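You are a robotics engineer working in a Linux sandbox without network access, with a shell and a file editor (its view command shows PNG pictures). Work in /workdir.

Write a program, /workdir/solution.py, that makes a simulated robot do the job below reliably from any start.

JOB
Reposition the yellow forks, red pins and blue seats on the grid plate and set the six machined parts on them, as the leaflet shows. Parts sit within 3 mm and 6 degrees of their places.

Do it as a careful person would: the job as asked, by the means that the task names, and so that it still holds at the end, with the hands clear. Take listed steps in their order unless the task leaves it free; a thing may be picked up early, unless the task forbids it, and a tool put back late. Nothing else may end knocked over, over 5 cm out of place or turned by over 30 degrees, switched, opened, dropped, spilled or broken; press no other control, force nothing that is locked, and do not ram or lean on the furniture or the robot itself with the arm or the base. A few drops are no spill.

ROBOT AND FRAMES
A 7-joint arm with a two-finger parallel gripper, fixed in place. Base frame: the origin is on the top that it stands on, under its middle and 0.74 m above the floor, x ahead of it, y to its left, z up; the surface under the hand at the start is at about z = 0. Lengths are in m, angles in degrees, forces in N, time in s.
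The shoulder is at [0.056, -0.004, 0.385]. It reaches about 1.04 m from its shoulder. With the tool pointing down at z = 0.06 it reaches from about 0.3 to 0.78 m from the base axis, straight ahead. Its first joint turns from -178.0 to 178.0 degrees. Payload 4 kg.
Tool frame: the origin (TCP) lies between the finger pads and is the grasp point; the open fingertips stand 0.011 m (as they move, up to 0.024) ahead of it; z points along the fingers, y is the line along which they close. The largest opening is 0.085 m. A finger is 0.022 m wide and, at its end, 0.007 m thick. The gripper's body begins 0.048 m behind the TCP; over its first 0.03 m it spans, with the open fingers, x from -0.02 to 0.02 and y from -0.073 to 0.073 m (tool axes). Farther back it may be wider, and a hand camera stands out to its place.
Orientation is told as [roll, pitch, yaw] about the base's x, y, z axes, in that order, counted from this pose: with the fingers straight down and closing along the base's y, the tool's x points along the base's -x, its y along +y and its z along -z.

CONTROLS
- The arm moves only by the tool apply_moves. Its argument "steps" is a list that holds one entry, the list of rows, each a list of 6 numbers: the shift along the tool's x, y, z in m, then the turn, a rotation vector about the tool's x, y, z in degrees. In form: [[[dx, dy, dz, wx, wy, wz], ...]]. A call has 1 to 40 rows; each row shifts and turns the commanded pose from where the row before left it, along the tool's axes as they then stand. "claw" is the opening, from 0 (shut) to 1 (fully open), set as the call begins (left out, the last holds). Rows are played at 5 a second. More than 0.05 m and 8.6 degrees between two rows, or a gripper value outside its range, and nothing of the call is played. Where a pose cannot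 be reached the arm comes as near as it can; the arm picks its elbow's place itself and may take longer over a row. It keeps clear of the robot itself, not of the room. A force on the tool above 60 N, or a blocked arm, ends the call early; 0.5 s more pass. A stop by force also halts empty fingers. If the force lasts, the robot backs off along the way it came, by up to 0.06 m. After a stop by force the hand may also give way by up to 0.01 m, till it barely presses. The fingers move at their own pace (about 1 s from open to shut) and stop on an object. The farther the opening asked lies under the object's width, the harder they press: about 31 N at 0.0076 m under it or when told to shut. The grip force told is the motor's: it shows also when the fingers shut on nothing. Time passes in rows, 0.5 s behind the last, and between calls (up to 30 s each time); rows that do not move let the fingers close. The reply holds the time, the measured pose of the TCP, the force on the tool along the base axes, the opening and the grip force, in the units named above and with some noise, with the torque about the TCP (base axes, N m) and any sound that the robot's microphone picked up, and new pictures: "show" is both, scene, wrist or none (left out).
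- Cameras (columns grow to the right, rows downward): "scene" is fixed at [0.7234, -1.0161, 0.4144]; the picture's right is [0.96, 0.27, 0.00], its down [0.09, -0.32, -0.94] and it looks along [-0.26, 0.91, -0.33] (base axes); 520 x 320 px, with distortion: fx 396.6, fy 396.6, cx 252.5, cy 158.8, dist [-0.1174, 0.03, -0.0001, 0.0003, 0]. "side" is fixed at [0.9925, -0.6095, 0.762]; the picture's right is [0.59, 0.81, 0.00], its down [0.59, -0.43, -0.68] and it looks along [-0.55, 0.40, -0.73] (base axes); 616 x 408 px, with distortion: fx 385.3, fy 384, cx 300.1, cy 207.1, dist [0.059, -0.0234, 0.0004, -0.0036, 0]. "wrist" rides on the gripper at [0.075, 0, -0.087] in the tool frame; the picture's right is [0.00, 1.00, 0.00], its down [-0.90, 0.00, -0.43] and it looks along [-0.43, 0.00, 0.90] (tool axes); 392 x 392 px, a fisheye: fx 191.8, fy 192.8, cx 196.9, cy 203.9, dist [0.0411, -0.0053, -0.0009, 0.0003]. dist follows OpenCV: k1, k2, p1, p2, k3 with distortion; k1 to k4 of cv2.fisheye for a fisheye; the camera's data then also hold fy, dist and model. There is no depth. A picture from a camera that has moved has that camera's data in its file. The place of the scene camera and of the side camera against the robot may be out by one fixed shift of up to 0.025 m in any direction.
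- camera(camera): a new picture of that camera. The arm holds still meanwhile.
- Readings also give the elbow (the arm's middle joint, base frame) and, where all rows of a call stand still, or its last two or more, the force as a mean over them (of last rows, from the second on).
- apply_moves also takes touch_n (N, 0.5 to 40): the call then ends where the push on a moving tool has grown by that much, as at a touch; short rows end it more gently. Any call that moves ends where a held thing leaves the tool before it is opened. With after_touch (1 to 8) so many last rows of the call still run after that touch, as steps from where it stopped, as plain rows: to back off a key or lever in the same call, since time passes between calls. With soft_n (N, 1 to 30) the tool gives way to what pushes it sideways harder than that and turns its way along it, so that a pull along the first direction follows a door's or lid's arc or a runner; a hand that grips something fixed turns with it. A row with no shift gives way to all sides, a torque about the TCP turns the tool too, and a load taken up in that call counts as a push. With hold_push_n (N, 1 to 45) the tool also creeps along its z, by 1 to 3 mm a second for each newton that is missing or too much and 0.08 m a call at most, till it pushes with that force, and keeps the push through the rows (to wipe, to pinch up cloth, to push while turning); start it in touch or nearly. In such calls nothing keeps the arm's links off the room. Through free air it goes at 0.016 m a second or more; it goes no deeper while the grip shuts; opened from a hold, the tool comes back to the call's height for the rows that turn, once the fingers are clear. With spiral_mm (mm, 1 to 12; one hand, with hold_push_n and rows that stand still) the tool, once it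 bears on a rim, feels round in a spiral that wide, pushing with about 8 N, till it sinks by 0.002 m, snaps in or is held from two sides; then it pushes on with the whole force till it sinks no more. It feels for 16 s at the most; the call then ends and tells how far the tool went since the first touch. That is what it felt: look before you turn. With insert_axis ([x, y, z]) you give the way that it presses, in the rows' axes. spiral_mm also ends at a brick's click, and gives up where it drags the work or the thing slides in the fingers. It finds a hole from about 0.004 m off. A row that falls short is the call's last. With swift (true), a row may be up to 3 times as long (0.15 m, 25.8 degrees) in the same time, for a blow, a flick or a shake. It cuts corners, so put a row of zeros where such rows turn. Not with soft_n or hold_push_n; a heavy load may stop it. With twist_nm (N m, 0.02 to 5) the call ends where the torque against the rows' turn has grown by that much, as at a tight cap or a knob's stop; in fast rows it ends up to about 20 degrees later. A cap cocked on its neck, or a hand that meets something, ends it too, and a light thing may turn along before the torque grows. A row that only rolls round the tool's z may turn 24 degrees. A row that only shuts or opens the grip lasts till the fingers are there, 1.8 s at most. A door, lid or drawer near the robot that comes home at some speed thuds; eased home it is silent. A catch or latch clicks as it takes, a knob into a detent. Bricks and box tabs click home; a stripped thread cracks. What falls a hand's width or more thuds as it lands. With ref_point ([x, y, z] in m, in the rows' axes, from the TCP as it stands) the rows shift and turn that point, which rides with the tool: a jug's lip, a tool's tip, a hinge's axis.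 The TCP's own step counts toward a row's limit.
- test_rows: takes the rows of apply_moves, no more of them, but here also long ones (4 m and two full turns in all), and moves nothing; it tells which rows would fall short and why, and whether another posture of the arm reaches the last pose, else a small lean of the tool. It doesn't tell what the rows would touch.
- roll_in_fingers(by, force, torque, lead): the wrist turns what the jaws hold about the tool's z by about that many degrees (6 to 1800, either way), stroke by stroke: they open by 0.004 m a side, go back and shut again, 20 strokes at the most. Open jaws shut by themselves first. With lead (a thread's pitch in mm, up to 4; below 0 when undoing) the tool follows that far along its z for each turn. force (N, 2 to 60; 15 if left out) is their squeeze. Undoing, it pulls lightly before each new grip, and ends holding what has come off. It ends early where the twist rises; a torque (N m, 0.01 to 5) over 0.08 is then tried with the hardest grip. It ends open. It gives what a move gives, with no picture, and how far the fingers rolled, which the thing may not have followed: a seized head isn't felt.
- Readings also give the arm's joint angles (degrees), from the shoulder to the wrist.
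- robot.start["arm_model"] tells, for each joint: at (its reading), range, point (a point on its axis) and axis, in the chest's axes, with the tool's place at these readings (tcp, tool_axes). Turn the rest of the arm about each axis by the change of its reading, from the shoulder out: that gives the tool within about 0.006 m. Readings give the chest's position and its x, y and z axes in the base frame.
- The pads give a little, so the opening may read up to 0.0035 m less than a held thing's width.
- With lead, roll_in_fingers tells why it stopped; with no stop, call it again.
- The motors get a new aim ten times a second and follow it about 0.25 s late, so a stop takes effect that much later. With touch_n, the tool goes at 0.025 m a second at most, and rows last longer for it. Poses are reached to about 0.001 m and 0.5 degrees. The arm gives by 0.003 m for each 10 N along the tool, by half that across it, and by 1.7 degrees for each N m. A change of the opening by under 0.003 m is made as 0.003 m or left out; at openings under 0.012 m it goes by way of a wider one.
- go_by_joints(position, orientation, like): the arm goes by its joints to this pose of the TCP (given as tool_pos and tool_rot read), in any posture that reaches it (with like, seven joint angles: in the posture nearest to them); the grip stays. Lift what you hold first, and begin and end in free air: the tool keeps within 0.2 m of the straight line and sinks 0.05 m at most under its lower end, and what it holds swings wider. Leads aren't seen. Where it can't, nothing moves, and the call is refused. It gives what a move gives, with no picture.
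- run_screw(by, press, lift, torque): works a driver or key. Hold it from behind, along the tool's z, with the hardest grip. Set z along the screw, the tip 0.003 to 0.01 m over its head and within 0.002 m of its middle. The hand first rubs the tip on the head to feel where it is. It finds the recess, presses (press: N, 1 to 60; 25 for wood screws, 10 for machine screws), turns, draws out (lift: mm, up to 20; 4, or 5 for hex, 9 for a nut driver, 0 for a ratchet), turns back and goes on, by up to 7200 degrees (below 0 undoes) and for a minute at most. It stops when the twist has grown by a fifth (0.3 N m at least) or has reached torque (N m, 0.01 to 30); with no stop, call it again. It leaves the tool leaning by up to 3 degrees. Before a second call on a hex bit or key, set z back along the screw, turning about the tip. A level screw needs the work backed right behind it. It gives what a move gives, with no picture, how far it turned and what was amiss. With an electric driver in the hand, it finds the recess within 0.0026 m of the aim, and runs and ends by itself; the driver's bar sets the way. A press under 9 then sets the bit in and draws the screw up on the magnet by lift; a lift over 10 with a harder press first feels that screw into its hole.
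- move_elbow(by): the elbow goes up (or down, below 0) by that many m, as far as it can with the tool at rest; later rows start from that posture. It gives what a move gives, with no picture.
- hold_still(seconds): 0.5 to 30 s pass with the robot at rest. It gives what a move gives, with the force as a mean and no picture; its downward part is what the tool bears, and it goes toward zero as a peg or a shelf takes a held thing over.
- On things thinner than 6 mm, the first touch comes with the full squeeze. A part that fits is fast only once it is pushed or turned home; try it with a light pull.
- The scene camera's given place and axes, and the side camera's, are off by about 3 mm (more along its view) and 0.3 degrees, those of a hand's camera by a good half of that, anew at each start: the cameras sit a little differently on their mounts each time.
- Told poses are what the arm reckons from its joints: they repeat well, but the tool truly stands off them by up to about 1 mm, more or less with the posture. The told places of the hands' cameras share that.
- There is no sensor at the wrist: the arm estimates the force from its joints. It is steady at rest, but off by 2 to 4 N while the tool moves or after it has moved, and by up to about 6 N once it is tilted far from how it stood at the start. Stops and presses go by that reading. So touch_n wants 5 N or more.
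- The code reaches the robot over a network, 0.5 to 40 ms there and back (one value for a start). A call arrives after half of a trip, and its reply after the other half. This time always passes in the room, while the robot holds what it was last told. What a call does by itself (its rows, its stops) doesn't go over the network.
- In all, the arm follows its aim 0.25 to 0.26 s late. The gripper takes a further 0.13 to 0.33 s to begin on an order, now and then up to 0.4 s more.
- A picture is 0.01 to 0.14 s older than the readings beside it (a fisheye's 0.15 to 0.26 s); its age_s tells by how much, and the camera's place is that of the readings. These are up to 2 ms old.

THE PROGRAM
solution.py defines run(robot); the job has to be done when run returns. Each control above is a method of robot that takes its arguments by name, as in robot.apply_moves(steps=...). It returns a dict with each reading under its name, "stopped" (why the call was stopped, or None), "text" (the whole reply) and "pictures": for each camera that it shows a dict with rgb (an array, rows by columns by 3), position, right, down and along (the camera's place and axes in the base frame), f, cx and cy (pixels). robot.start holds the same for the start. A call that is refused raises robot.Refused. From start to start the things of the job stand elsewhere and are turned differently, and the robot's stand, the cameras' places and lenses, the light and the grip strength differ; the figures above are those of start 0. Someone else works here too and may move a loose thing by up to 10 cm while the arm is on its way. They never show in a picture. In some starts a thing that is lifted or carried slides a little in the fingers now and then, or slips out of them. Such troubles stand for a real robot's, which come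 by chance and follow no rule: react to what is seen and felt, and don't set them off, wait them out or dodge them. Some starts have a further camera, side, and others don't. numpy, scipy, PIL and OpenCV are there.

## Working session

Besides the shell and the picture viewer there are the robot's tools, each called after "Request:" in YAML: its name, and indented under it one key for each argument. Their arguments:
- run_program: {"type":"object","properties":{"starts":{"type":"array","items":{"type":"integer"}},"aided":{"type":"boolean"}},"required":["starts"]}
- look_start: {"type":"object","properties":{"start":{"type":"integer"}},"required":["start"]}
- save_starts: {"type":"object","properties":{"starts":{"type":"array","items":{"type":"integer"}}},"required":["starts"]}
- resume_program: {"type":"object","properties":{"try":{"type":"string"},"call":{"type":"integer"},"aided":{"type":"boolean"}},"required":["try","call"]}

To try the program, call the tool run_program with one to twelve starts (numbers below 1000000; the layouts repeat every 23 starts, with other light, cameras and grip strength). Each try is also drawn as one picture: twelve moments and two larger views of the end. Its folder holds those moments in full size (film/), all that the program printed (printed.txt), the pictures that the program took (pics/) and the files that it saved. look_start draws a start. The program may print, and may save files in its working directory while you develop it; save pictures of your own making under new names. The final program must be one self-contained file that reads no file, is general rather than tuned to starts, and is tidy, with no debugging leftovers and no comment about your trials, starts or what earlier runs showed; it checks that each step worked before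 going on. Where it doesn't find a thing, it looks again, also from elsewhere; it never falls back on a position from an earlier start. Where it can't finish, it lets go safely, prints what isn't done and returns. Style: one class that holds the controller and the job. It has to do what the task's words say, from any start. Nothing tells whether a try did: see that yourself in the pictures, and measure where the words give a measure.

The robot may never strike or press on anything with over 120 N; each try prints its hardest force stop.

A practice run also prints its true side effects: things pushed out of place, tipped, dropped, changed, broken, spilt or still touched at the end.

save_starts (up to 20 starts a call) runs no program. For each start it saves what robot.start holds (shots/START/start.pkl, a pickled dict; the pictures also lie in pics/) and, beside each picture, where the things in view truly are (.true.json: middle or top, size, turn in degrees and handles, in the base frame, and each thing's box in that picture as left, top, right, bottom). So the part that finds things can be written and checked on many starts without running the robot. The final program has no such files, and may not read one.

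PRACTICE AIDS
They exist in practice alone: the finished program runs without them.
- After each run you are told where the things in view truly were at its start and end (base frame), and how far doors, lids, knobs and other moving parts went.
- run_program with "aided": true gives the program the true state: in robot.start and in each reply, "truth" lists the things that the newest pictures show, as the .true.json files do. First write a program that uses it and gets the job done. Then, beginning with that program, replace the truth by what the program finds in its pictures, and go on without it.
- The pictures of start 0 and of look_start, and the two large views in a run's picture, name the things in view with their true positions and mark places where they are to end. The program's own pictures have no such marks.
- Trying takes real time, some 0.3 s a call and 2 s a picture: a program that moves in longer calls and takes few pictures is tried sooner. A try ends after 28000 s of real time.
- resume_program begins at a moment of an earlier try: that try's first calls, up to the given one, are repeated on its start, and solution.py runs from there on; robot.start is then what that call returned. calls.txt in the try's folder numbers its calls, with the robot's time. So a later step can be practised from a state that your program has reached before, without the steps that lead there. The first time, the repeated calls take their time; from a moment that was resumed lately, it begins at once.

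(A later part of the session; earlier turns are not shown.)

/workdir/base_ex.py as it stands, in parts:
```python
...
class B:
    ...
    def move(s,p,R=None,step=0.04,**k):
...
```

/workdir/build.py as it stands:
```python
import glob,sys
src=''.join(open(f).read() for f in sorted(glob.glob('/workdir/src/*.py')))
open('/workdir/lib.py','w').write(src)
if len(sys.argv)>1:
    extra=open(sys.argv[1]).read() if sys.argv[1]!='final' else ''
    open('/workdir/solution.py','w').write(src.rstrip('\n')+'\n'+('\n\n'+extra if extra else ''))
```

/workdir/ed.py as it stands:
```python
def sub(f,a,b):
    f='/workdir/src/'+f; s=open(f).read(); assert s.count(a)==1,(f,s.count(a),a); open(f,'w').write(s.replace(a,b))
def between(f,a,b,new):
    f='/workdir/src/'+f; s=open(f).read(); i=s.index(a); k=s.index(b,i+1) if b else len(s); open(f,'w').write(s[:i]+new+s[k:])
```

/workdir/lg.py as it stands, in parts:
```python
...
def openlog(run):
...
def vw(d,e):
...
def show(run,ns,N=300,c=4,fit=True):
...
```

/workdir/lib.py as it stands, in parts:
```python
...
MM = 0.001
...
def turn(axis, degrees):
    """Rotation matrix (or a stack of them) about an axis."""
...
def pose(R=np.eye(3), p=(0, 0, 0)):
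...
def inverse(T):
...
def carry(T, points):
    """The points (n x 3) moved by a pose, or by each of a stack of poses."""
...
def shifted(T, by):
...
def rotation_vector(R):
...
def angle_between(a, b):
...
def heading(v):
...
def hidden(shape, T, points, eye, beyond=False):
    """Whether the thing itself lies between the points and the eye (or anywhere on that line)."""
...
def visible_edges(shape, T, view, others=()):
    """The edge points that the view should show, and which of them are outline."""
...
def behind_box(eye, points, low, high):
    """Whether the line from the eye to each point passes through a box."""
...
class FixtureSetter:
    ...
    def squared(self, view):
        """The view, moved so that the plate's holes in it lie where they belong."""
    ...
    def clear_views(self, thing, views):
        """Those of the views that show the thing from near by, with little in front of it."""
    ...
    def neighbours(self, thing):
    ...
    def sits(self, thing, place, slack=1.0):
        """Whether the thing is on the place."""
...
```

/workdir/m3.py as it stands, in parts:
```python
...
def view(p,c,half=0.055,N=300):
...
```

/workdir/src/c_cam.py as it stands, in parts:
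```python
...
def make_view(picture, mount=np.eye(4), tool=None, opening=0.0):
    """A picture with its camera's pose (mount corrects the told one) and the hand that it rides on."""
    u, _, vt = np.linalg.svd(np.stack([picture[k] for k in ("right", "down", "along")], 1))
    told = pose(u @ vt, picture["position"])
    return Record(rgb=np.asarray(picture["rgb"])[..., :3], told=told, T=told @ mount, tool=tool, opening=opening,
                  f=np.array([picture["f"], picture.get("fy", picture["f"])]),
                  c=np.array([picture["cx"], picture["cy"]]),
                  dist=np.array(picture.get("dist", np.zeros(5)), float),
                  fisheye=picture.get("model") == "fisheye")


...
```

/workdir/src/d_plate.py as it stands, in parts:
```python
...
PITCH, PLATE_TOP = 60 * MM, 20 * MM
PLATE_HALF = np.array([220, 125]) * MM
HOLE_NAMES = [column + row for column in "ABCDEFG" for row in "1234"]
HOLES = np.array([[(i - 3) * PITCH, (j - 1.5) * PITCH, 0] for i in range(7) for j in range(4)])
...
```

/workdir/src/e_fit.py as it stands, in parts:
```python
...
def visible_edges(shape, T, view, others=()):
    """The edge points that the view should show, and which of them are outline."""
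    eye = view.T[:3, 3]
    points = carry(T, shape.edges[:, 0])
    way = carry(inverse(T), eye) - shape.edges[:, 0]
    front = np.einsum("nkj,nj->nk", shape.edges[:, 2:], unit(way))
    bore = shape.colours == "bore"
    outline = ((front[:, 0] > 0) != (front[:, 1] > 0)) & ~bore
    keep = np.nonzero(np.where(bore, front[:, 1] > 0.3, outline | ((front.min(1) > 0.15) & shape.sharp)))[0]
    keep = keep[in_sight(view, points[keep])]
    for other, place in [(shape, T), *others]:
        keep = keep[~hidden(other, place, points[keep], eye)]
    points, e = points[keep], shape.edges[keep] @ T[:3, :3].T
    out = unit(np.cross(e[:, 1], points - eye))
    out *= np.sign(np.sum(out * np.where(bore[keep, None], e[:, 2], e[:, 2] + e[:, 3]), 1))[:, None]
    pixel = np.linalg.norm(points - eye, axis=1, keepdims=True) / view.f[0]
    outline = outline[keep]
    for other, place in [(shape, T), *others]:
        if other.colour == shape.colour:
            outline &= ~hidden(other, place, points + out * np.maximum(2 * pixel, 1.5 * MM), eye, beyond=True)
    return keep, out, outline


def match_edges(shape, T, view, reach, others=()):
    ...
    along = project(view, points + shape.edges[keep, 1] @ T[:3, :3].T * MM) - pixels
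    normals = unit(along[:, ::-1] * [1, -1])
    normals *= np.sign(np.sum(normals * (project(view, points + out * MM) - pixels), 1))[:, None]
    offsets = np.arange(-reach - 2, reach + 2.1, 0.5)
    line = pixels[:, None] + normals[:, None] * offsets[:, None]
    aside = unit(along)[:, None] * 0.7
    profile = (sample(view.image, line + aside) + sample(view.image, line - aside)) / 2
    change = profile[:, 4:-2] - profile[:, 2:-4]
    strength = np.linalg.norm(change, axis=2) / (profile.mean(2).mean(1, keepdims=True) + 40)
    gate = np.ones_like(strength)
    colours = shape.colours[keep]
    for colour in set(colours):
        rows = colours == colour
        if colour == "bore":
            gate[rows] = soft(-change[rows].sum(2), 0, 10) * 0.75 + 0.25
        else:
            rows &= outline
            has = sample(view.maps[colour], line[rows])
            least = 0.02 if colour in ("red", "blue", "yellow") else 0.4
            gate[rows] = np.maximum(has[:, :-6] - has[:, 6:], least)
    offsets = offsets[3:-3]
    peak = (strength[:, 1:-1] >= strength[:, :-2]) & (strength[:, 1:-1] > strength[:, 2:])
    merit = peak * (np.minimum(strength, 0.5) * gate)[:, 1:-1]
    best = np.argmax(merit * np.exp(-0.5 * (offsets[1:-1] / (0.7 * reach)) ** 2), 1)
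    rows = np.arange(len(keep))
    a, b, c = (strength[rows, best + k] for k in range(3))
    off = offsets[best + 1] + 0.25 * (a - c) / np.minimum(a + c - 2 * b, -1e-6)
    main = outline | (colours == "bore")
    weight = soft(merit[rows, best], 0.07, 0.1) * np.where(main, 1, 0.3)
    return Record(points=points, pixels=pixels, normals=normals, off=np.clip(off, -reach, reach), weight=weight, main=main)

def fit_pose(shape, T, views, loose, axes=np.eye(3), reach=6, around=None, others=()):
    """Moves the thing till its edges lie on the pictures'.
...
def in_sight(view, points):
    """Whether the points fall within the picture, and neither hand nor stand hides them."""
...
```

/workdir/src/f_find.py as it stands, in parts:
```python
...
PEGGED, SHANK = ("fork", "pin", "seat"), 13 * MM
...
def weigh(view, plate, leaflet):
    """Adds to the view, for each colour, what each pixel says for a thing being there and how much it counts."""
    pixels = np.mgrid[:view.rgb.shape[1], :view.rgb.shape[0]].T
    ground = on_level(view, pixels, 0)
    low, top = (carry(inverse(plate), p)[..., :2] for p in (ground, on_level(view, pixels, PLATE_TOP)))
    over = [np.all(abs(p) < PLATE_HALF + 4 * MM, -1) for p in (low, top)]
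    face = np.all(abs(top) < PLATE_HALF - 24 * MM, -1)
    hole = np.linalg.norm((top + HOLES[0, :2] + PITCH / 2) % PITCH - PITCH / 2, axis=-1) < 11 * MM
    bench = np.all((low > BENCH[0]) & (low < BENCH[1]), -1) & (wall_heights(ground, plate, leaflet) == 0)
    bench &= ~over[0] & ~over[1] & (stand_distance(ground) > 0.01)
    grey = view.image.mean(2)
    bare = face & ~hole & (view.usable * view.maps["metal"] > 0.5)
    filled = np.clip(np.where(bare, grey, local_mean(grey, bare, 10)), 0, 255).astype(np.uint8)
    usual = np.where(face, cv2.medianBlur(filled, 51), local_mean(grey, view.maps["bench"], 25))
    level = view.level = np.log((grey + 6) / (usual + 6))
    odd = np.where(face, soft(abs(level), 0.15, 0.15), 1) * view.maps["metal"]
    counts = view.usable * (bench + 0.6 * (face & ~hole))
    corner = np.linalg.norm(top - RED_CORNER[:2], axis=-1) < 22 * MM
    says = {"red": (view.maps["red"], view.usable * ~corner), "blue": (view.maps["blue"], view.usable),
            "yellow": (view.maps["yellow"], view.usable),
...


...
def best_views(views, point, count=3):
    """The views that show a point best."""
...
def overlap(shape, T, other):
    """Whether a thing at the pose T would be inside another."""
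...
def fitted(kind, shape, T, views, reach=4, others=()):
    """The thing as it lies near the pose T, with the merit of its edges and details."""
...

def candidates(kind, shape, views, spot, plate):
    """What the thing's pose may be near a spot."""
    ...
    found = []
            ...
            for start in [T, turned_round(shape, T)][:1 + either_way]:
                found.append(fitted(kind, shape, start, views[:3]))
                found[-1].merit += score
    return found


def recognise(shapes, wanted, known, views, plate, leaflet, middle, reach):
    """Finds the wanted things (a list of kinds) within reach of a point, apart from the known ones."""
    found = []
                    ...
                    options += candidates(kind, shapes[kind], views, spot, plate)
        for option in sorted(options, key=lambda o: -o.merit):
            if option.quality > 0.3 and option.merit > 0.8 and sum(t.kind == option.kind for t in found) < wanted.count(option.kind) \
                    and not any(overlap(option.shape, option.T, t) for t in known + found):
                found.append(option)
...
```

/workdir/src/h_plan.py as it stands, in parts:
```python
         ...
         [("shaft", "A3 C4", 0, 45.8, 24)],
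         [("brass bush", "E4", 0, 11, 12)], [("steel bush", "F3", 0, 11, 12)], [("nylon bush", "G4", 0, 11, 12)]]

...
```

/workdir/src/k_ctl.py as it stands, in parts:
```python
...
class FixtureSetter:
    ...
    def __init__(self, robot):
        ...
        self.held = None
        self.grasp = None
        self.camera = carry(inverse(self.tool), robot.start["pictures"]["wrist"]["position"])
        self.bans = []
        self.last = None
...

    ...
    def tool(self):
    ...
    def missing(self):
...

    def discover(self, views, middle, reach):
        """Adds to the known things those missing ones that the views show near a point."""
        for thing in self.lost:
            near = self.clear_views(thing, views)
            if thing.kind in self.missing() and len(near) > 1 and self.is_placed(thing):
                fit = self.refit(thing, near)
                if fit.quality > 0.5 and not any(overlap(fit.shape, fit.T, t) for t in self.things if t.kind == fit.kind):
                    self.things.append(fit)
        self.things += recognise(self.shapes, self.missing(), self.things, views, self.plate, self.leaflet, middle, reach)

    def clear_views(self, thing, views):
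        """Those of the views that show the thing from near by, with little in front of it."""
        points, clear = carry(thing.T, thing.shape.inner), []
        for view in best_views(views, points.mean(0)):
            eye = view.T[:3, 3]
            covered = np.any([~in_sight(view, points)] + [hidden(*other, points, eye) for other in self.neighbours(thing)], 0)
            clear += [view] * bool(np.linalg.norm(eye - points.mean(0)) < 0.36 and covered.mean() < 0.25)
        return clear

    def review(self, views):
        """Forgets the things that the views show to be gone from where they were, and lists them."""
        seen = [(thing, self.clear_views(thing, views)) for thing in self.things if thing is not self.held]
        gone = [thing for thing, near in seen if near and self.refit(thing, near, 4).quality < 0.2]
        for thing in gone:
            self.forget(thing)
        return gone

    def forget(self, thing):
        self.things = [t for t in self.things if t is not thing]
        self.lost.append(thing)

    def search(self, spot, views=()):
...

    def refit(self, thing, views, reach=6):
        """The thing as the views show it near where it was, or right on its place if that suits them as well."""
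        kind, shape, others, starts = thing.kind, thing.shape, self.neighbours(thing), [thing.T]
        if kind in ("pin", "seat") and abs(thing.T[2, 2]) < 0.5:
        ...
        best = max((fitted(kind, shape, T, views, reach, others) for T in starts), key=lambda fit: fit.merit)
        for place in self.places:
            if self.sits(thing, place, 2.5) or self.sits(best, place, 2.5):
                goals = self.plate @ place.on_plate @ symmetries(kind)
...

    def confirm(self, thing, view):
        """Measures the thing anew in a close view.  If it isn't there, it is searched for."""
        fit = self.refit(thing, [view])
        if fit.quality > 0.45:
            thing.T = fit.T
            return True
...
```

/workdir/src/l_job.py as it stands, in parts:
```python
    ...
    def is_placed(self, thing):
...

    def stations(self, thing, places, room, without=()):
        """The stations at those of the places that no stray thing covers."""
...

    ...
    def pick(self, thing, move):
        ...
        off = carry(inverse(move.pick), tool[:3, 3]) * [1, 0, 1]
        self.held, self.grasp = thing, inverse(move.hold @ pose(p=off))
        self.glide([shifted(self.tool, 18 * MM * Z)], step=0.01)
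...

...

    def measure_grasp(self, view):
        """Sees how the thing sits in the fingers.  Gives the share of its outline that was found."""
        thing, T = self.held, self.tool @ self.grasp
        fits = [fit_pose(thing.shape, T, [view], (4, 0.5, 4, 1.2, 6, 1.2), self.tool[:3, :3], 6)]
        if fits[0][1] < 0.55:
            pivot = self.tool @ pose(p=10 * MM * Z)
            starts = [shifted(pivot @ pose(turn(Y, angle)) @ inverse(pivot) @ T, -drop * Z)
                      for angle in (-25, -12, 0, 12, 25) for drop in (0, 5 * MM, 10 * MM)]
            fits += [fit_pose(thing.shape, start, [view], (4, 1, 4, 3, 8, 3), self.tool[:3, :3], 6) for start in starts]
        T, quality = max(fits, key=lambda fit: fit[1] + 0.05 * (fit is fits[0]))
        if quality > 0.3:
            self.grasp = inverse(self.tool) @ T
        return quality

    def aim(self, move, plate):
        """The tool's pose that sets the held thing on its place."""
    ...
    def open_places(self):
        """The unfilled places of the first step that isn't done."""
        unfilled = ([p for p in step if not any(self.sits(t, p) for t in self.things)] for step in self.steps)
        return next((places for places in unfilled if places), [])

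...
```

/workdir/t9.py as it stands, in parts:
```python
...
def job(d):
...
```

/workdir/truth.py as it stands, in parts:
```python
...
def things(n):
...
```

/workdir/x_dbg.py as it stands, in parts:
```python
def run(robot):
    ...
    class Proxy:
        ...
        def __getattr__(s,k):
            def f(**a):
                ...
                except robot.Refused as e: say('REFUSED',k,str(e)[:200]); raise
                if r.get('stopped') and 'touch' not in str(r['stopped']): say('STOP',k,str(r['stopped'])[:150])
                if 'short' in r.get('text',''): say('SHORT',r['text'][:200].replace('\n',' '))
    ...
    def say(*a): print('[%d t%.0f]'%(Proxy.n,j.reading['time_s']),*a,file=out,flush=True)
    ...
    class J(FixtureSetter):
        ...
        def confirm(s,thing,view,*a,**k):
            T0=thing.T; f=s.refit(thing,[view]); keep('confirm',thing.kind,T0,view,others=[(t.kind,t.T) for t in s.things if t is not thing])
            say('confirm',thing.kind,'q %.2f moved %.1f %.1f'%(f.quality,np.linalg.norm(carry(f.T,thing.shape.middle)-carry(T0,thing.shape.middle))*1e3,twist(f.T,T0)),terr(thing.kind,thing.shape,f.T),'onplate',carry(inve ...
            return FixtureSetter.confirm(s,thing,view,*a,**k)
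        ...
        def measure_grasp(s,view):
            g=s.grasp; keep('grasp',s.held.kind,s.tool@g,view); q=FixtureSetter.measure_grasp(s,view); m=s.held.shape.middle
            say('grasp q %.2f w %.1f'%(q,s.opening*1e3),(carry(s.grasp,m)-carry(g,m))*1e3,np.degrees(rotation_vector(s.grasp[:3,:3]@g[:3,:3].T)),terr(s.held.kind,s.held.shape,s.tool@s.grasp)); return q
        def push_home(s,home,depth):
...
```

```bash
cd /workdir; cut -c1-170 runs/014_start14/dbg.txt | awk -F'[][ ]' '$2>=160' | grep -v REFUSED; echo; cut -c1-170 runs/014_start3/dbg.txt | grep -v REFUSED | awk -F'[][ ]' '$2>=45' | head -90
```

```text
[161 t294] confirm seat q 0.75 moved 1.3 0.5 err [ 0.1 -0.1  0.1] tilt 0/0 onplate [180.   90.  -12.7]
[166 t304] confirm pillow block q 0.72 moved 3.0 3.2 err [-0.5 -0.6 -0.2] tilt 0/0 onplate [-454.4  -91.6  -20.2]
[166 t304] PICK pillow block [904.5 306.4  -0.3] tilt 52 w 32 open 51 legs 1 -> ['A1', 'B1'] tilt 53
[172 t314] grasp q 0.62 w 31.9 [-2.1  0.  -0.8] [-0.   0.9  0.4] err [-0.7 -0.4 -1.5] tilt 1/0
[174 t317] push True 3.3s [ 0.1  0.3 -0.7] F [-2.6 -1.2  6. ]
[178 t321] confirm pillow block q 0.58 moved 0.8 0.3 err [-0.9 -0.1  0.1] tilt 0/0 onplate [-150.  -90.   16.]
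[182 t328] confirm tie bar q 0.78 moved 1.1 0.2 err [-0.9 -0.4 -0.5] tilt 0/0 onplate [-435.   114.3  -19.9]
[182 t328] PICK tie bar [885.1 100.6  -0. ] tilt 30 w 22 open 31 legs 1 -> ['C1', 'D2'] tilt 30
*** Trying again: the grip on the tie bar failed.
[189 t342] confirm tie bar q 0.01 moved 1.9 1.2 err [35.  50.9 -0.5] tilt 0/0 onplate [-436.9  114.   -19.9]
[189 t342] forget tie bar [885.1 100.6  -0. ]
[189 t342] SEARCH ['tie bar']
[193 t350] searched; missing []
[195 t354] confirm tie bar q 0.69 moved 1.9 0.3 err [-1.  -0.7 -0.5] tilt 0/0 onplate [-401.   165.6  -19.9]
[195 t354] PICK tie bar [851.   49.3  -0. ] tilt 23 w 22 open 31 legs 1 -> ['C1', 'D2'] tilt 23
[203 t366] grasp q 0.76 w 22.0 [-0.5  0.1  0.9] [-0. -1.  0.] err [-0.3 -0.7 -1. ] tilt 179/0
[205 t369] push True 3.3s [ 0.2  0.7 -0.1] F [-3.4 -0.5  5.1]
[209 t373] confirm tie bar q 0.86 moved 0.8 0.5 err [ 0.1 -1.1 -0.6] tilt 180/0 onplate [-30. -60.  31.]
[213 t385] confirm shaft q 0.77 moved 2.2 0.1 err [-1.8 -0.5  0. ] tilt 0/0 onplate [-260.1  -70.6   -7.9]
[213 t385] PICK shaft [710.2 285.5  12. ] tilt 0 w 28 open 37 legs 1 -> ['A3', 'C4'] tilt 0
[219 t396] grasp q 0.57 w 27.5 [-1.2  0.2  0.4] [-0.1  1.4  0.1] err [-0.9 -0.7 -0.1] tilt 1/0
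[221 t399] push True 3.7s [1.  0.4 0.4] F [-0.2 -1.6  2.6]
[224 t403] confirm shaft q 0.60 moved 0.5 9.9 err [-0.9 -1.1 -0.3] tilt 10/9 onplate [-120.    60.    45.8]
[226 t408] confirm brass bush q 0.67 moved 0.4 2.6 err [-0.7 -0.3 -0.7] tilt 0/0 onplate [242.7 -70.8 -19.9]
[226 t408] PICK brass bush [207.3 285.7  -0. ] tilt 8 w 34 open 44 legs 1 -> ['E4'] tilt 8
[234 t420] grasp q 0.72 w 32.8 [-0.7  0.3  0.9] [ 0.  -0.6 -0. ] err [-1.6 -0.3 -0.6] tilt 1/0
[236 t423] push True 3.0s [ 0.3  0.  -0.3] F [-2.8 -0.4  9.2]
[240 t427] confirm brass bush q 0.82 moved 1.4 0.3 err [ 0.1 -1.1 -1.8] tilt 0/0 onplate [60. 90. 11.]
[242 t432] confirm steel bush q 0.68 moved 1.0 0.9 err [-0.5 -0.7 -0.7] tilt 0/0 onplate [307.6   7.7 -19.9]
[242 t432] PICK steel bush [142.5 207.3  -0. ] tilt 38 w 34 open 44 legs 1 -> ['F3'] tilt 38
[249 t444] grasp q 0.71 w 33.1 [-0.9  0.5  0.1] [-0.1 -0.2  0.1] err [ 2.  -0.5  0.1] tilt 0/0
[251 t447] push True 2.9s [ 0.1 -0.1  0.8] F [-1.6  0.9 10.8]
[255 t451] confirm steel bush q 0.64 moved 1.5 0.3 err [ 1.1 -0.1 -1.8] tilt 0/0 onplate [120.  30.  11.]
[257 t455] confirm nylon bush q 0.85 moved 0.8 0.2 err [ 0.4 -0.3 -0.7] tilt 0/0 onplate [ 128.7 -212.8  -19.9]
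[257 t455] PICK nylon bush [321.4 427.7  -0. ] tilt 30 w 34 open 44 legs 1 -> ['G4'] tilt 30
[263 t465] grasp q 0.69 w 33.6 [-1.4  0.3  1.1] [ 0.3 -0.5 -0.1] err [-0.1 -1.9 -0.1] tilt 1/0
[265 t468] push True 2.9s [-0.4 -0.1  1.1] F [-0.3  0.4 12.4]
[269 t472] confirm nylon bush q 0.73 moved 1.3 0.2 err [ 0.1 -1.1 -1.8] tilt 0/0 onplate [180.  90.  11.]
[275 t480] confirm brass bush q 0.77 moved 0.0 0.0 err [ 0.1 -1.1 -1.8] tilt 0/0 onplate [60. 90. 11.]
[277 t484] confirm nylon bush q 0.91 moved 0.0 0.0 err [ 0.1 -1.1 -1.8] tilt 0/0 onplate [180.  90.  11.]
[281 t490] confirm steel bush q 0.68 moved 0.0 0.0 err [ 1.1 -0.1 -1.8] tilt 0/0 onplate [120.  30.  11.]
[281 t490] RECOVER None 0.0444
*** All is in place.
[282 t492] END real 552 cpu 62

[49 t112] grasp q 0.54 w 68.1 [-1.6  0.7  0.2] [-0.9  1.4 -0.2] err [-1.5 -1.3  0.9] tilt 2/0
[51 t114] STOP apply_moves stopped in row 6: the force on the tool changed by as much as was asked; the commanded pose now lies on the row's line, as far along as the too
[52 t116] STOP apply_moves stopped in row 5: it sank and bears again, or is held from two sides; the commanded pose is now the measured one
[52 t120] push True 7.3s [ 1.2 -0.4 -0. ] F [0.1 0.7 2.9]
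[56 t123] confirm fork q 0.67 moved 1.1 1.3 err [-2.2 -0.4 -0.2] tilt 0/0 onplate [-180.   60.  -13.]
[58 t127] confirm fork q 0.73 moved 1.8 0.3 err [-1.9 -0.4 -0.7] tilt 0/0 onplate [151.8 -32.  -13.5]
[58 t127] PICK fork [248.1 246.7   6.5] tilt 30 w 14 open 23 legs 1 -> ['C3', 'C4'] tilt 30
[64 t137] grasp q 0.61 w 14.0 [-0.7  0.7  0.7] [0.6 1.1 0.1] err [ 1.1 -3.1 -0.5] tilt 1/0
[66 t138] STOP apply_moves stopped in row 6: the force on the tool changed by as much as was asked; the commanded pose now lies on the row's line, as far along as the too
[67 t139] STOP apply_moves stopped in row 5: it sank and bears again, or is held from two sides; the commanded pose is now the measured one
[67 t146] push True 8.8s [-2.3 -1.8 -2. ] F [ 1.4  0.7 -0.6]
[71 t149] confirm fork q 0.62 moved 2.8 0.3 err [ 2.  -0.3 -0.2] tilt 0/0 onplate [-60.  60. -13.]
[73 t158] confirm pin q 0.57 moved 1.5 0.4 err [-2.1  0.4 -0.2] tilt 90/90 onplate [ 250.9 -192.2   -8.2]
[73 t158] PICK pin [149.1 406.9  11.8] tilt 0 w 46 open 56 legs 2 -> bench tilt 0
[81 t177] grasp q 0.53 w 46.8 [1.5 0.7 0.2] [0.6 2.1 0.4] err [ 1.6  0.8 -0.2] tilt 90/90
[83 t180] push True 2.5s [ 0.1  0.2 -0.1] F [ 0.7 -1.9  6.9]
[87 t183] confirm pin q 0.54 moved 0.8 1.3 err [ 0.3  0.8 -0.2] tilt 90/90 onplate [ 556.  -234.6   -8.2]
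[89 t189] confirm pin q 0.66 moved 2.9 0.4 err [ 0.4 -2.1 -0.2] tilt 90/90 onplate [ 556.1 -231.7   -8.2]
[89 t189] PICK pin [-156.2  446.5   11.8] tilt 22 w 24 open 33 legs 1 -> ['B1'] tilt 68
[95 t202] grasp q 0.44 w 23.7 [ 0.2  0.7 -1.8] [-0.8  9.1 -1.5] err [-0.8  1.1 -1. ] tilt 9/0
*** Trying again: the pin did not go onto its place.
[95 t202] RECOVER pin 0.0237
[101 t212] STOP apply_moves stopped in row 8: the force on the tool changed by as much as was asked; the commanded pose now lies on the row's line, as far along as the to
[104 t217] confirm pin q 0.45 moved 8.3 1.8 err [ 0.8 -0.4  3.5] tilt 58/90 onplate [ 550.  -258.5  -16.9]
[104 t217] forget pin [-157.7  469.9    3.8]
[104 t217] SEARCH ['pin']
[106 t220] searched; missing []
[108 t225] confirm pin q 0.71 moved 1.3 0.9 err [-1.8 -1.3 -0.2] tilt 90/90 onplate [ 556.1 -257.1   -8.2]
[108 t225] PICK pin [-156.2  471.9   11.8] tilt 22 w 24 open 33 legs 1 -> ['B1'] tilt 68
[119 t242] grasp q 0.47 w 23.7 [ 0.   0.3 -0.1] [-0.   0.5 -0.1] err [-0.1 -0.4 -2.3] tilt 1/0
[121 t245] push True 3.1s [-0.   0.4 -1.2] F [ 1.6 -1.3  5.6]
[125 t248] confirm pin q 0.42 moved 1.6 0.5 err [-0.1 -0.4 -0.6] tilt 0/0 onplate [-120.  -90.  -13.]
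[125 t248] forget pin [519.5 305.    5.6]
[125 t248] SEARCH ['pin']
[127 t253] searched; missing []
[132 t263] confirm pin q 0.38 moved 2.1 2.8 err [-1.4 -0.4 -0.9] tilt 0/0 onplate [233.2 -22.8 -20.3]
[132 t263] forget pin [168.7 238.   -0.3]
[132 t263] SEARCH ['pin']
[134 t266] searched; missing []
[136 t270] confirm pin q 0.42 moved 0.7 0.8 err [-0.9 -0.8 -0.9] tilt 0/0 onplate [232.7 -22.5 -20.3]
[136 t270] forget pin [167.8 237.5  -0.3]
[136 t270] SEARCH ['pin']
[138 t274] searched; missing []
[140 t277] confirm pin q 0.49 moved 1.4 1.0 err [-1.7 -0.6 -0.9] tilt 0/0 onplate [233.6 -22.7 -20.3]
[140 t277] PICK pin [166.3 237.4  -0.3] tilt 22 w 24 open 33 legs 1 -> ['A1'] tilt 23
[151 t293] grasp q 0.65 w 23.7 [-1.5  0.8  1.1] [ 0.9  0.2 -0.3] err [ 3.6 -0.2 -0.8] tilt 1/1
[153 t295] push True 2.8s [ 1.5  0.2 -1.1] F [ 1.7 -1.6  3.8]
[157 t299] confirm pin q 0.40 moved 3.1 0.2 err [-0.1 -0.4 -0.6] tilt 0/0 onplate [-180.  -90.  -13.]
[157 t299] forget pin [583.  304.7   6.6]
[157 t299] SEARCH ['pin']
[162 t310] searched; missing []
[164 t314] confirm pin q 0.64 moved 1.6 0.1 err [ 0.5 -1.3 -0.9] tilt 0/0 onplate [-103.7  138.   -20.3]
[164 t314] PICK pin [503.5  76.7  -0.3] tilt 0 w 24 open 33 legs 1 -> ['C1'] tilt 0
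[170 t324] grasp q 0.60 w 23.7 [-0.8  0.9  0.8] [ 0.8 -4.   0.2] err [-1.6 -0.6 -1. ] tilt 4/1
[172 t327] push True 3.3s [-1.2 -0.1 -1.2] F [-2.9 -0.1  6.2]
[176 t331] confirm pin q 0.60 moved 1.9 0.6 err [-0.1 -0.3 -0.6] tilt 0/0 onplate [-60. -90. -13.]
[180 t336] confirm pin q 0.69 moved 1.3 2.7 err [-1.1 -0.9 -0.9] tilt 0/0 onplate [ -64.9 -234.4  -20.3]
[180 t336] PICK pin [464.9 449.1  -0.3] tilt 7 w 24 open 33 legs 1 -> ['D2'] tilt 8
[186 t348] grasp q 0.55 w 23.9 [-0.9  0.9  1. ] [1.  1.1 0.1] err [ 2.7 -0.2 -1.4] tilt 1/1
[188 t351] push True 2.8s [ 0.5  0.1 -1.5] F [ 1.6 -0.1  6.1]
[192 t354] confirm pin q 0.56 moved 2.6 0.3 err [-0.1 -0.3 -0.6] tilt 0/0 onplate [  0. -30. -13.]
[196 t362] confirm seat q 0.63 moved 0.4 2.4 err [-0.4  0.  -0.1] tilt 90/90 onplate [  37.7 -146.5   -1.1]
[196 t362] PICK seat [362.2 361.2  18.9] tilt 30 w 38 open 47 legs 1 -> ['F3'] tilt 60
[209 t382] grasp q 0.37 w 37.2 [-2.2  0.   1.7] [-0.   1.5 -0.1] err [ 0.   0.2 -1.5] tilt 2/1
[211 t385] push True 3.3s [-0.5  0.5 -1.6] F [-3.  -0.3  9.7]
[215 t389] confirm seat q 0.49 moved 1.8 0.4 err [-0.1 -0.3  0.2] tilt 0/0 onplate [120.   30.  -12.7]
[220 t401] confirm seat q 0.64 moved 2.5 0.8 err [ 0.1 -2.3 -0.5] tilt 0/0 onplate [ 60.7 148.  -20.3]
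[220 t401] PICK seat [339.1  66.7  -0.3] tilt 23 w 38 open 47 legs 1 -> ['E4'] tilt 23
[226 t409] grasp q 0.54 w 38.0 [-0.1  0.6 -0.4] [ 0.5  1.3 -0.2] err [ 1.4 -2.1 -0. ] tilt 1/1
[228 t412] push True 3.3s [-0.3 -0.8 -1. ] F [ 1.3 -2.8 11.9]
[232 t416] confirm seat q 0.64 moved 1.5 0.1 err [-0.1 -1.3  0.2] tilt 0/0 onplate [ 60.   90.  -12.7]
[234 t423] confirm seat q 0.68 moved 2.5 0.3 err [-1.4 -1.6 -0.5] tilt 0/0 onplate [-216.6 -229.8  -20.3]
[234 t423] PICK seat [616.6 444.4  -0.3] tilt 23 w 38 open 47 legs 1 -> ['G4'] tilt 23
[240 t435] grasp q 0.59 w 37.7 [-2.3  0.7  0.3] [ 0.1  0.5 -0. ] err [-0.7 -2.2  0.1] tilt 1/0
[242 t438] push True 2.8s [-0.2 -0.2 -0.9] F [-0.5 -0.5  7.3]
[246 t441] confirm seat q 0.72 moved 0.8 0.5 err [-0.1 -0.3  0.2] tilt 0/0 onplate [180.   90.  -12.7]
[248 t448] confirm pillow block q 0.54 moved 0.9 0.2 err [ 0.2  1.1 -0.1] tilt 0/0 onplate [-300.2 -285.5  -20.3]
[248 t448] PICK pillow block [700.2 500.1  -0.3] tilt 23 w 32 open 42 legs 1 -> ['A1', 'B1'] tilt 23
[256 t462] grasp q 0.48 w 32.0 [-0.7  0.6 -1.5] [0.4 0.1 0.3] err [-1.4 -1.   0.2] tilt 0/0
[258 t465] push True 3.7s [0.6 0.8 0.2] F [-1.5 -1.2  4.8]
[262 t469] confirm pillow block q 0.36 moved 0.8 0.3 err [-1.1 -1.4  0.2] tilt 0/0 onplate [-150.  -90.   16.]
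[262 t469] forget pillow block [550.3 304.9  36.7]
[262 t469] SEARCH ['pillow block']
[264 t472] forget pin [519.9 304.6   7. ]
[264 t472] forget pin [580.1 304.4   6.7]
[295 t536] searched; missing ['pin', 'pin', 'pillow block']
[295 t536] SEARCH ['pin', 'pin', 'pillow block']
[323 t595] searched; missing ['pin', 'pin']
[323 t595] SEARCH ['pin', 'pin']
[351 t649] forget pillow block [556.9  -0.1  40. ]
```

```bash
cd /workdir; export OMP_NUM_THREADS=1 OPENBLAS_NUM_THREADS=1; rm -f v/a.png; python3 -c "
from lg import *
show('014_start3',[64,95,125,132,157,209,256,262],330,4)
for r in ('013_start14','014_start14','014_start3'):
    d=openlog(r); M=d['mount']; print(M[:3,3]*1e3,np.degrees(rotation_vector(M[:3,:3])),d['plate'][:3,3],heading(d['plate'][:3,0]),d['white'])
"
```

```text
[ 1.3889 -0.4653 -1.9444] [-0.0862  0.1402  0.0459] [0.4501 0.2149 0.0199] 179.98843428315843 [0.9806 1.0146 1.0044]
[ 1.3131 -0.4401 -1.8447] [-0.0865  0.1507  0.0535] [0.4501 0.2149 0.0199] 179.99589007541252 [0.98   1.0146 1.0049]
[-0.2189  0.4361  0.6349] [0.186  0.0185 0.1207] [0.3999 0.2147 0.02  ] 179.98574503866368 [1.0507 1.0089 0.9425]
```

View /workdir/v/a.png

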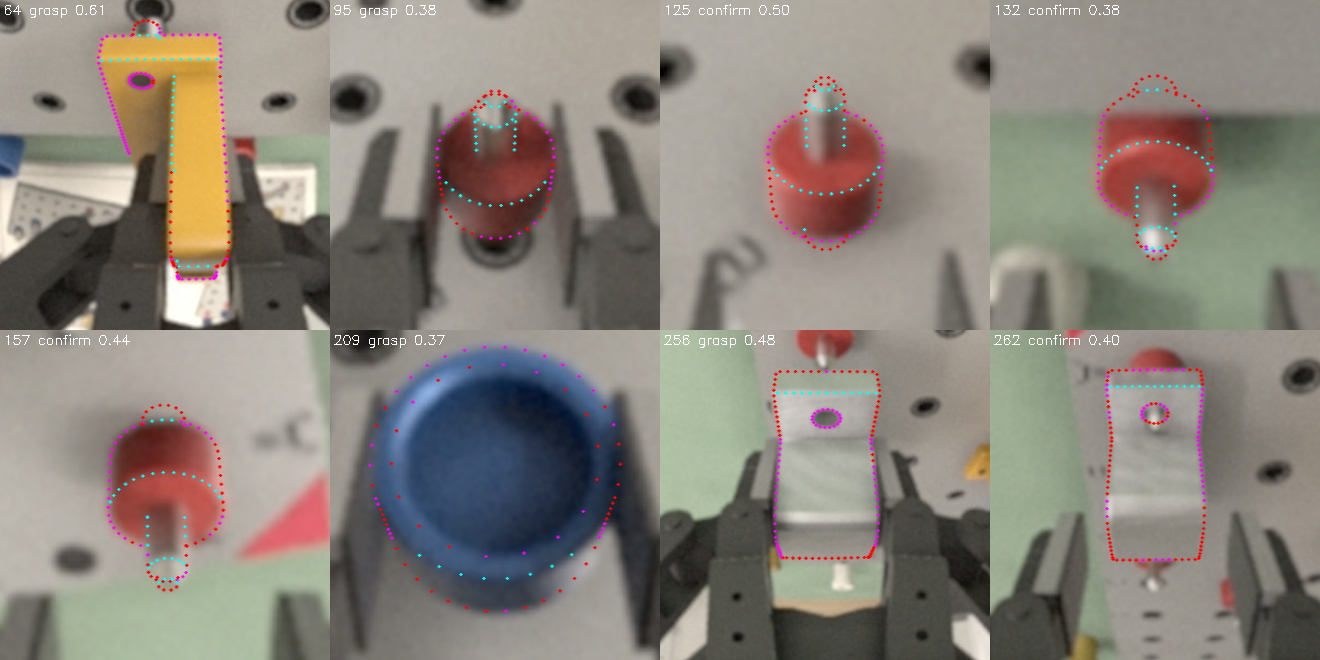

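```bash
cd /workdir; python3 - <<'EOF'
from ed import *
sub('c_cam.py','tool=tool, opening=opening,\n','tool=tool, opening=opening,\n                  plate=None,')
sub('c_cam.py','plate=None,                  f=','plate=None, f=')
sub('e_fit.py','''    keep = keep[in_sight(view, points[keep])]
''','''    keep = keep[in_sight(view, points[keep])]
    if view.plate is not None:
        to_plate = inverse(view.plate)
        keep = keep[~behind_box(carry(to_plate, eye), carry(to_plate, points[keep]), *PLATE_BOX)]
''')
sub('d_plate.py','HOLE_NAMES =','PLATE_BOX = np.r_[-PLATE_HALF, -PLATE_TOP], np.r_[PLATE_HALF, -1.5 * MM]\nHOLE_NAMES =')
sub('f_find.py','''    pixels = np.mgrid[:view.rgb.shape[1], :view.rgb.shape[0]].T
''','''    view.plate, pixels = plate, np.mgrid[:view.rgb.shape[1], :view.rgb.shape[0]].T
''')
sub('h_plan.py','[("brass bush", "E4", 0, 11, 12)], [("steel bush", "F3", 0, 11, 12)], [("nylon bush", "G4", 0, 11, 12)]]','[("brass bush", "E4", 0, 12.7, 11)], [("steel bush", "F3", 0, 12.7, 11)], [("nylon bush", "G4", 0, 12.7, 11)]]')
EOF
python3 build.py; export OMP_NUM_THREADS=1 OPENBLAS_NUM_THREADS=1
cat > t10.py <<'EOF'
# seated-hypothesis quality when the thing is there / is not there
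from t9 import *
def seated(j,p,v,others):
    loose=(1,1,.02,15 if p.kind=='shaft' else .02,.02,1)
    return fit_pose(SH[p.kind],j.plate@p.on_plate,[v],loose,j.plate[:3,:3],4,others=others)[1]
for run in sys.argv[1:]:
    d=openlog(run); j=job(d); Q={}
    held={e['n'] for e in d['log'] if e['tag']=='grasp'}
    pics=[e for e in d['log'] if e['tag']=='pic' and e['things'] and e['n'] not in held and e['n']<300]
    for e in pics:
        v=j.squared(vw(d,e)); j.things=[Record(kind=k,shape=SH[k],T=T) for k,T in e['things']]
        tt=[t for t in e['truth'] or [] if 'centre' in t]
        for p in j.places:
            g=Record(kind=p.kind,shape=SH[p.kind],T=j.plate@p.on_plate); c=carry(g.T,g.shape.middle)
            there=any(np.linalg.norm(c-t['centre'])<0.005 and p.kind.split()[-1] in t['name'] for t in tt)
            keep=j.things; j.things=[t for t in keep if not j.sits(t,p,2)]
            if j.clear_views(g,[v]): Q.setdefault(p.kind,[[],[]])[there].append(round(seated(j,p,v,j.neighbours(g)),2))
            j.things=keep
    print(run)
    for k in Q: print('  ',k,'absent',sorted(Q[k][0])[-3:],'there',sorted(Q[k][1])[:3],np.median(Q[k][1] or [0]))
EOF
python3 t10.py 014_start14 >o1 & python3 t10.py 014_start3; wait; cat o1
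```

```text
014_start3
   fork absent [0.0] there [0.45, 0.53, 0.56] 0.69
   pin absent [0.0, 0.01, 0.12] there [0.0, 0.0, 0.0] 0.54
   pillow block absent [0.1, 0.1, 0.14] there [0.29, 0.36, 0.39] 0.44
   shaft absent [0.01, 0.07, 0.07] there [] 0.0
   seat absent [0.03, 0.05, 0.05] there [0.48, 0.5, 0.5] 0.63
   brass bush absent [0.05, 0.05, 0.11] there [] 0.0
   steel bush absent [0.11, 0.13, 0.14] there [] 0.0
   nylon bush absent [0.06, 0.09, 0.11] there [] 0.0
   tie bar absent [0.17, 0.18, 0.2] there [] 0.0
014_start14
   fork absent [0.0, 0.0] there [0.69, 0.72, 0.76] 0.815
   pin absent [0.04, 0.04, 0.07] there [0.54, 0.65, 0.71] 0.8
   seat absent [0.02, 0.02, 0.02] there [0.64, 0.75, 0.75] 0.8
   shaft absent [0.05, 0.07, 0.09] there [0.0, 0.6, 0.79] 0.6
   nylon bush absent [0.15, 0.19, 0.22] there [0.78, 0.87, 0.89] 0.88
   pillow block absent [0.19, 0.2, 0.24] there [0.5, 0.58, 0.69] 0.635
   brass bush absent [0.0, 0.0, 0.05] there [0.72, 0.73, 0.76] 0.765
   steel bush absent [0.16, 0.18, 0.2] there [0.56, 0.56, 0.59] 0.62
   tie bar absent [0.15, 0.18, 0.19] there [0.66, 0.67, 0.78] 0.7250000000000001
```

```bash
cd /workdir; python3 - <<'EOF'
from ed import *
sub('e_fit.py','''    strength = np.linalg.norm(change, axis=2) / (profile.mean(2).mean(1, keepdims=True) + 40)
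    gate = np.ones_like(strength)
''','''    brightness = profile.mean(2).mean(1, keepdims=True) + 40
    strength = np.linalg.norm(change, axis=2) / brightness
    blurred = np.minimum(0.7 * np.linalg.norm(profile[:, 6:] - profile[:, :-6], axis=2) / brightness, 2 * strength)
    gate = np.ones_like(strength)
''')
sub('e_fit.py','(np.minimum(strength, 0.5) * gate)','(np.clip(strength, blurred, None).clip(0, 0.5) * gate)')
sub('e_fit.py','np.clip(strength, blurred, None).clip(0, 0.5)','np.maximum(strength, blurred).clip(0, 0.5)')
EOF
python3 build.py; export OMP_NUM_THREADS=1 OPENBLAS_NUM_THREADS=1
python3 t10.py 014_start14 >o1 & python3 t10.py 014_start3; wait; cat o1; cat t3.py | cut -c1-200
```

```text
014_start3
   fork absent [0.0] there [0.53, 0.59, 0.61] 0.72
   pin absent [0.01, 0.01, 0.14] there [0.0, 0.0, 0.0] 0.565
   pillow block absent [0.14, 0.15, 0.21] there [0.41, 0.49, 0.51] 0.52
   shaft absent [0.02, 0.06, 0.07] there [] 0.0
   seat absent [0.05, 0.05, 0.06] there [0.53, 0.54, 0.54] 0.65
   brass bush absent [0.05, 0.06, 0.12] there [] 0.0
   steel bush absent [0.16, 0.17, 0.19] there [] 0.0
   nylon bush absent [0.11, 0.14, 0.19] there [] 0.0
   tie bar absent [0.22, 0.23, 0.24] there [] 0.0
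014_start14
   fork absent [0.0, 0.0] there [0.68, 0.73, 0.77] 0.8200000000000001
   pin absent [0.04, 0.05, 0.09] there [0.56, 0.66, 0.73] 0.805
   seat absent [0.02, 0.02, 0.03] there [0.67, 0.75, 0.76] 0.81
   shaft absent [0.07, 0.08, 0.09] there [0.0, 0.66, 0.87] 0.66
   nylon bush absent [0.19, 0.22, 0.23] there [0.78, 0.87, 0.89] 0.88
   pillow block absent [0.21, 0.23, 0.25] there [0.52, 0.64, 0.7] 0.6699999999999999
   brass bush absent [0.0, 0.0, 0.05] there [0.72, 0.75, 0.77] 0.78
   steel bush absent [0.18, 0.19, 0.21] there [0.56, 0.63, 0.63] 0.655
   tie bar absent [0.18, 0.19, 0.2] there [0.68, 0.69, 0.82] 0.7549999999999999
from sv import *
import time,sys
for n in map(int,sys.argv[1:]):
    pl,vs,lf=prep(n); t0=time.time()
    F=recognise(SH,[k for k,c in COUNTS.items() for _ in range(c)],[],vs,pl,lf,pl[:3,3],0.6)
    pickle.dump((pl,lf,[(f.kind,f.T) for f in F]),open(f'cache/f{n}.pkl','wb'))
    out='%d: %d found %.1fs minq %.2f minmerit %.2f'%(n,len(F),time.time()-t0,min(f.quality for f in F),min(f.merit for f in F))
    for t in tr(n):
        near=[f for f in F if f.kind==t['kind'] and np.linalg.norm(carry(f.T,f.shape.middle)-t['centre'])<0.03]
        if not near: out+='\n   MISS %s'%t; continue
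        f=near[0]; e=(carry(f.T,f.shape.middle)-t['centre'])*1e3; tl=angle_between(f.T[:3,2],Z)
        if np.linalg.norm(e)>3 or abs(tl-t['tilt'])>6: out+='\n   bad %s %s tilt %d/%d err %s q %.2f m %.2f'%(f.kind,t['centre'],tl,t['tilt'],e.round(),f.quality,f.merit)
    print(out)
```

```bash
cd /workdir; export OMP_NUM_THREADS=1 OPENBLAS_NUM_THREADS=1; python3 t3.py $(seq 0 11) > o1 & python3 t3.py $(seq 12 22) > o2; wait; cat o1 o2 | cut -c1-150
```

```text
0: 15 found 5.3s minq 0.63 minmerit 1.12
1: 15 found 5.5s minq 0.68 minmerit 1.45
2: 15 found 5.1s minq 0.47 minmerit 1.31
   bad fork [0.108, 0.407, 0.018] tilt 90/90 err [ 1. -0.  4.] q 0.47 m 1.42
3: 15 found 5.4s minq 0.49 minmerit 1.18
4: 15 found 5.8s minq 0.60 minmerit 1.31
5: 15 found 4.9s minq 0.47 minmerit 1.31
6: 15 found 4.8s minq 0.42 minmerit 1.29
7: 15 found 5.4s minq 0.53 minmerit 1.38
8: 15 found 5.7s minq 0.62 minmerit 1.14
9: 15 found 5.0s minq 0.45 minmerit 1.26
   bad fork [0.98, 0.1, 0.018] tilt 113/90 err [-2. -2. -7.] q 0.45 m 1.26
10: 15 found 5.8s minq 0.56 minmerit 1.30
11: 15 found 5.7s minq 0.53 minmerit 1.30
   bad pin [0.506, -0.001, 0.012] tilt 90/90 err [-0.  6. -0.] q 0.53 m 1.70
12: 15 found 5.1s minq 0.53 minmerit 1.16
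   bad seat [0.266, 0.047, 0.019] tilt 90/90 err [  2. -13.  -0.] q 0.59 m 1.66
13: 15 found 4.9s minq 0.65 minmerit 1.41
14: 15 found 6.7s minq 0.56 minmerit 1.04
15: 15 found 5.4s minq 0.62 minmerit 1.28
16: 15 found 5.3s minq 0.62 minmerit 1.29
17: 15 found 5.0s minq 0.39 minmerit 1.09
   bad seat [0.221, 0.472, 0.018] tilt 89/0 err [-2. 11.  1.] q 0.51 m 1.09
18: 15 found 5.5s minq 0.51 minmerit 1.03
19: 15 found 4.8s minq 0.55 minmerit 1.35
20: 15 found 5.3s minq 0.54 minmerit 1.02
21: 15 found 4.7s minq 0.61 minmerit 1.34
22: 15 found 5.6s minq 0.52 minmerit 1.40
```

```bash
cd /workdir; python3 - <<'EOF'
from ed import *
sub('f_find.py','''                found[-1].merit += score
''','''                found[-1].colour = score
''')
sub('f_find.py','''def candidates(kind, shape, views, spot, plate):''','''def candidates(kind, shape, views, spot, plate, others=()):''')
sub('f_find.py','fitted(kind, shape, start, views[:3]))','fitted(kind, shape, start, views[:3], 4 if len(views) > 1 else 6, others))')
sub('f_find.py','''key=lambda o: -o.merit):
            if option.quality > 0.3 and option.merit > 0.8 and sum(t.kind == option.kind for t in found) < wanted.count(option.kind) \\
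''','''key=lambda o: -o.merit - o.colour):
            needed = sum(t.kind == option.kind for t in found) < wanted.count(option.kind)
            if needed and option.quality > 0.3 and option.merit + option.colour > 0.8 \\
''')
between('k_ctl.py','    def discover(self','    def review(self','''    def discover(self, views, middle, reach):
        """Adds to the known things those missing ones that the views show near a point."""
        for thing in self.lost:
            near = self.clear_views(thing, views)
            if thing.kind in self.missing() and len(near) > 1:
                fit = self.refit(thing, near)
                if fit.quality > (0.35 if self.is_placed(fit) else 0.55) and self.has_room(fit):
                    self.things.append(fit)
        borne = [hole for p in self.places if p.kind not in PEGGED and self.filled(p) for hole in p.holes]
        for place in self.places:
            if place.kind in self.missing() and set(place.holes) & set(borne) and not self.filled(place):
                self.things.append(Record(kind=place.kind, shape=self.shapes[place.kind], T=self.plate @ place.on_plate))
        self.things += recognise(self.shapes, self.missing(), self.things, views, self.plate, self.leaflet, middle, reach)

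    def has_room(self, fit, instead=None):
        """Whether a thing can be where a fit puts it, for all the other things."""
        return not any(overlap(fit.shape, fit.T, t) for t in self.things
                       if t is not instead and (t.kind == fit.kind or not self.is_placed(t)))

    def clear_views(self, thing, views):
        """Those of the views that show the thing from near by, with little in front of it."""
        points, others, clear = carry(thing.T, thing.shape.inner), self.neighbours(thing), []
        for view in best_views(views, points.mean(0)):
            eye = view.T[:3, 3]
            covered = np.any([~in_sight(view, points)] + [hidden(*other, points, eye) for other in others], 0)
            if np.linalg.norm(eye - points.mean(0)) < 0.36 and covered.mean() < 0.25 \\
                    and visible_edges(thing.shape, thing.T, view, others)[2].sum() > 20:
                clear.append(view)
        return clear

''')
sub('k_ctl.py','''    def refit(self, thing, views, reach=6):
        """The thing as the views show it near where it was, or right on its place if that suits them as well."""
''','''    def refit(self, thing, views, reach=6, anew=False):
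        """The thing as the views show it near where it was, or right on its place if that suits them as well.

        With anew, all the other ways in which it could lie there are tried too.
        """
''')
sub('k_ctl.py','''        for place in self.places:
            if self.sits(thing, place, 2.5)''','''        if anew:
            rivals = candidates(kind, shape, views, carry(thing.T, shape.middle) * [1, 1, 0], self.plate, others)
            best = max([best] + [fit for fit in rivals if fit.merit > best.merit + 0.08 and self.has_room(fit, thing)],
                       key=lambda fit: fit.merit)
        for place in self.places:
            if self.sits(thing, place, 2.5)''')
sub('k_ctl.py','''        fit = self.refit(thing, [view])
        if fit.quality > 0.45:
''','''        fit = self.refit(thing, [view], anew=not self.is_placed(thing))
        moved = np.linalg.norm(carry(fit.T, thing.shape.skin) - carry(thing.T, thing.shape.skin), axis=1).mean()
        if fit.quality > (0.33 if moved < 3.5 * MM or self.is_placed(fit) else 0.48):
''')
sub('l_job.py','''    def stations(self''','''    def filled(self, place):
        return any(self.sits(thing, place) for thing in self.things)

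    def stations(self''')
sub('l_job.py','if not any(self.sits(t, p) for t in self.things)] for step','if not self.filled(p)] for step')
sub('l_job.py','if not any(self.sits(t, p) for t in self.things)]\n','if not self.filled(p)]\n')
between('l_job.py','    def measure_grasp(self','    def aim(self','''    def measure_grasp(self, view):
        """Sees how the thing sits in the fingers: as it was gripped, unless the picture says otherwise."""
        shape, T, axes = self.held.shape, self.tool @ self.grasp, self.tool[:3, :3]
        still, quality = fit_pose(shape, T, [view], (1.5, 1.5, 0.6, 0.7, 0.7, 1), axes @ self.picked[:3, :3].T, 4)
        pivot = self.tool @ pose(p=10 * MM * Z)
        starts = [shifted(pivot @ pose(turn(Y, angle)) @ inverse(pivot) @ T, -drop * Z)
                  for angle in (0, -12, 12, -25, 25) for drop in (0, 5 * MM, 10 * MM)]
        slid, rival = max((fit_pose(shape, start, [view], (4, 0.7, 4, 2, 8, 2), axes, 6) for start in starts),
                          key=lambda fit: fit[1])
        if max(quality, rival) > 0.3:
            self.grasp = inverse(self.tool) @ (slid if rival > quality + 0.12 else still)
        return quality, rival

''')
sub('l_job.py','self.held, self.grasp = thing, inverse(move.hold @ pose(p=off))','self.held, self.grasp, self.picked = thing, inverse(move.hold @ pose(p=off)), tool')
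sub('k_ctl.py','        self.grasp = None\n','        self.grasp = None\n        self.picked = None\n')
s=open('x_dbg.py').read()
s=s.replace("f=s.refit(thing,[view]);","f=s.refit(thing,[view],anew=not s.is_placed(thing));")
s=s.replace("say('grasp q %.2f w %.1f'%(q,","say('grasp q %.2f/%.2f w %.1f'%(*q,").replace("keep('grasp',s.held.kind,s.tool@g,view)","keep('grasp',s.held.kind,s.tool@g,view,picked=s.picked)")
s=s.replace("if r.get('stopped') and 'touch' not in str(r['stopped']): say('STOP',k,str(r['stopped'])[:150])","if r.get('stopped') and 'as was asked' not in str(r['stopped']): say('STOP',k,str(r['stopped'])[:90])")
s=s.replace(",'onplate',carry(inverse(s.plate),f.T[:3,3])*1e3)",",'PLACED'*s.is_placed(f))")
open('x_dbg.py','w').write(s)
EOF
python3 build.py x_dbg.py; export OMP_NUM_THREADS=1 OPENBLAS_NUM_THREADS=1
cat > t11.py <<'EOF'
# replay confirm / grasp measurements of logged runs
from t9 import *
def terr(e,T):
    c=carry(T,SH[e['kind']].middle); tt=[t for t in e['truth'] or [] if 'centre' in t and e['kind'].split()[-1] in t['name']]
    if not tt: return np.zeros(3),0
    t=min(tt,key=lambda t:np.linalg.norm(c-t['centre'])); return (c-t['centre'])*1e3,t['tilt']
if __name__=='__main__':
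  np.set_printoptions(precision=1)
  for run in sys.argv[2:]:
    d=openlog(run); j=job(d); out=[]
    for e in d['log']:
        if e['tag']==sys.argv[1]=='confirm':
            v=vw(d,e); t=Record(kind=e['kind'],shape=SH[e['kind']],T=e['T']); j.things=[Record(kind=k,shape=SH[k],T=T) for k,T in e['others']]+[t]
            f=j.refit(t,[v],anew=not j.is_placed(t)); er,tl=terr(e,f.T); a=angle_between(f.T[:3,2],Z)
            out.append('%.2f'%f.quality+('' if np.linalg.norm(er)<3 and min(abs(a-tl),abs(180-a-tl))<4 else '(%d %s %s %d/%d)'%(e['n'],e['kind'],er,a,tl)))
    print(run,' '.join(out))
EOF
python3 t11.py confirm 014_start14 013 >o1 & python3 t11.py confirm 014_start3; wait; cat o1
```

```text
014_start3 0.60 0.70 0.72 0.76 0.78 0.67 0.62 0.62 0.68 0.68 0.73 0.50 0.53 0.61 0.67 0.49 0.74 0.63 0.69 0.59 0.70 0.55 0.69 0.65 0.69 0.72 0.62 0.49
014_start14 0.70 0.77 0.84 0.88 0.79 0.74 0.85 0.79 0.79 0.76 0.79 0.84 0.76 0.89 0.89 0.71 0.82 0.76 0.74 0.64 0.79 0.11(189 tie bar [16.2 24.7 -0.5] 0/0) 0.70 0.87 0.79 0.66 0.71 0.76 0.77 0.66 0.87 0.78 0.79 0.93 0.71
013 0.74 0.77 0.85 0.87 0.76 0.73 0.83 0.77 0.81 0.78 0.76 0.85 0.82 0.84 0.84 0.73 0.85 0.65 0.74 0.65 0.59 0.58 0.79 0.78 0.81 0.52
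```

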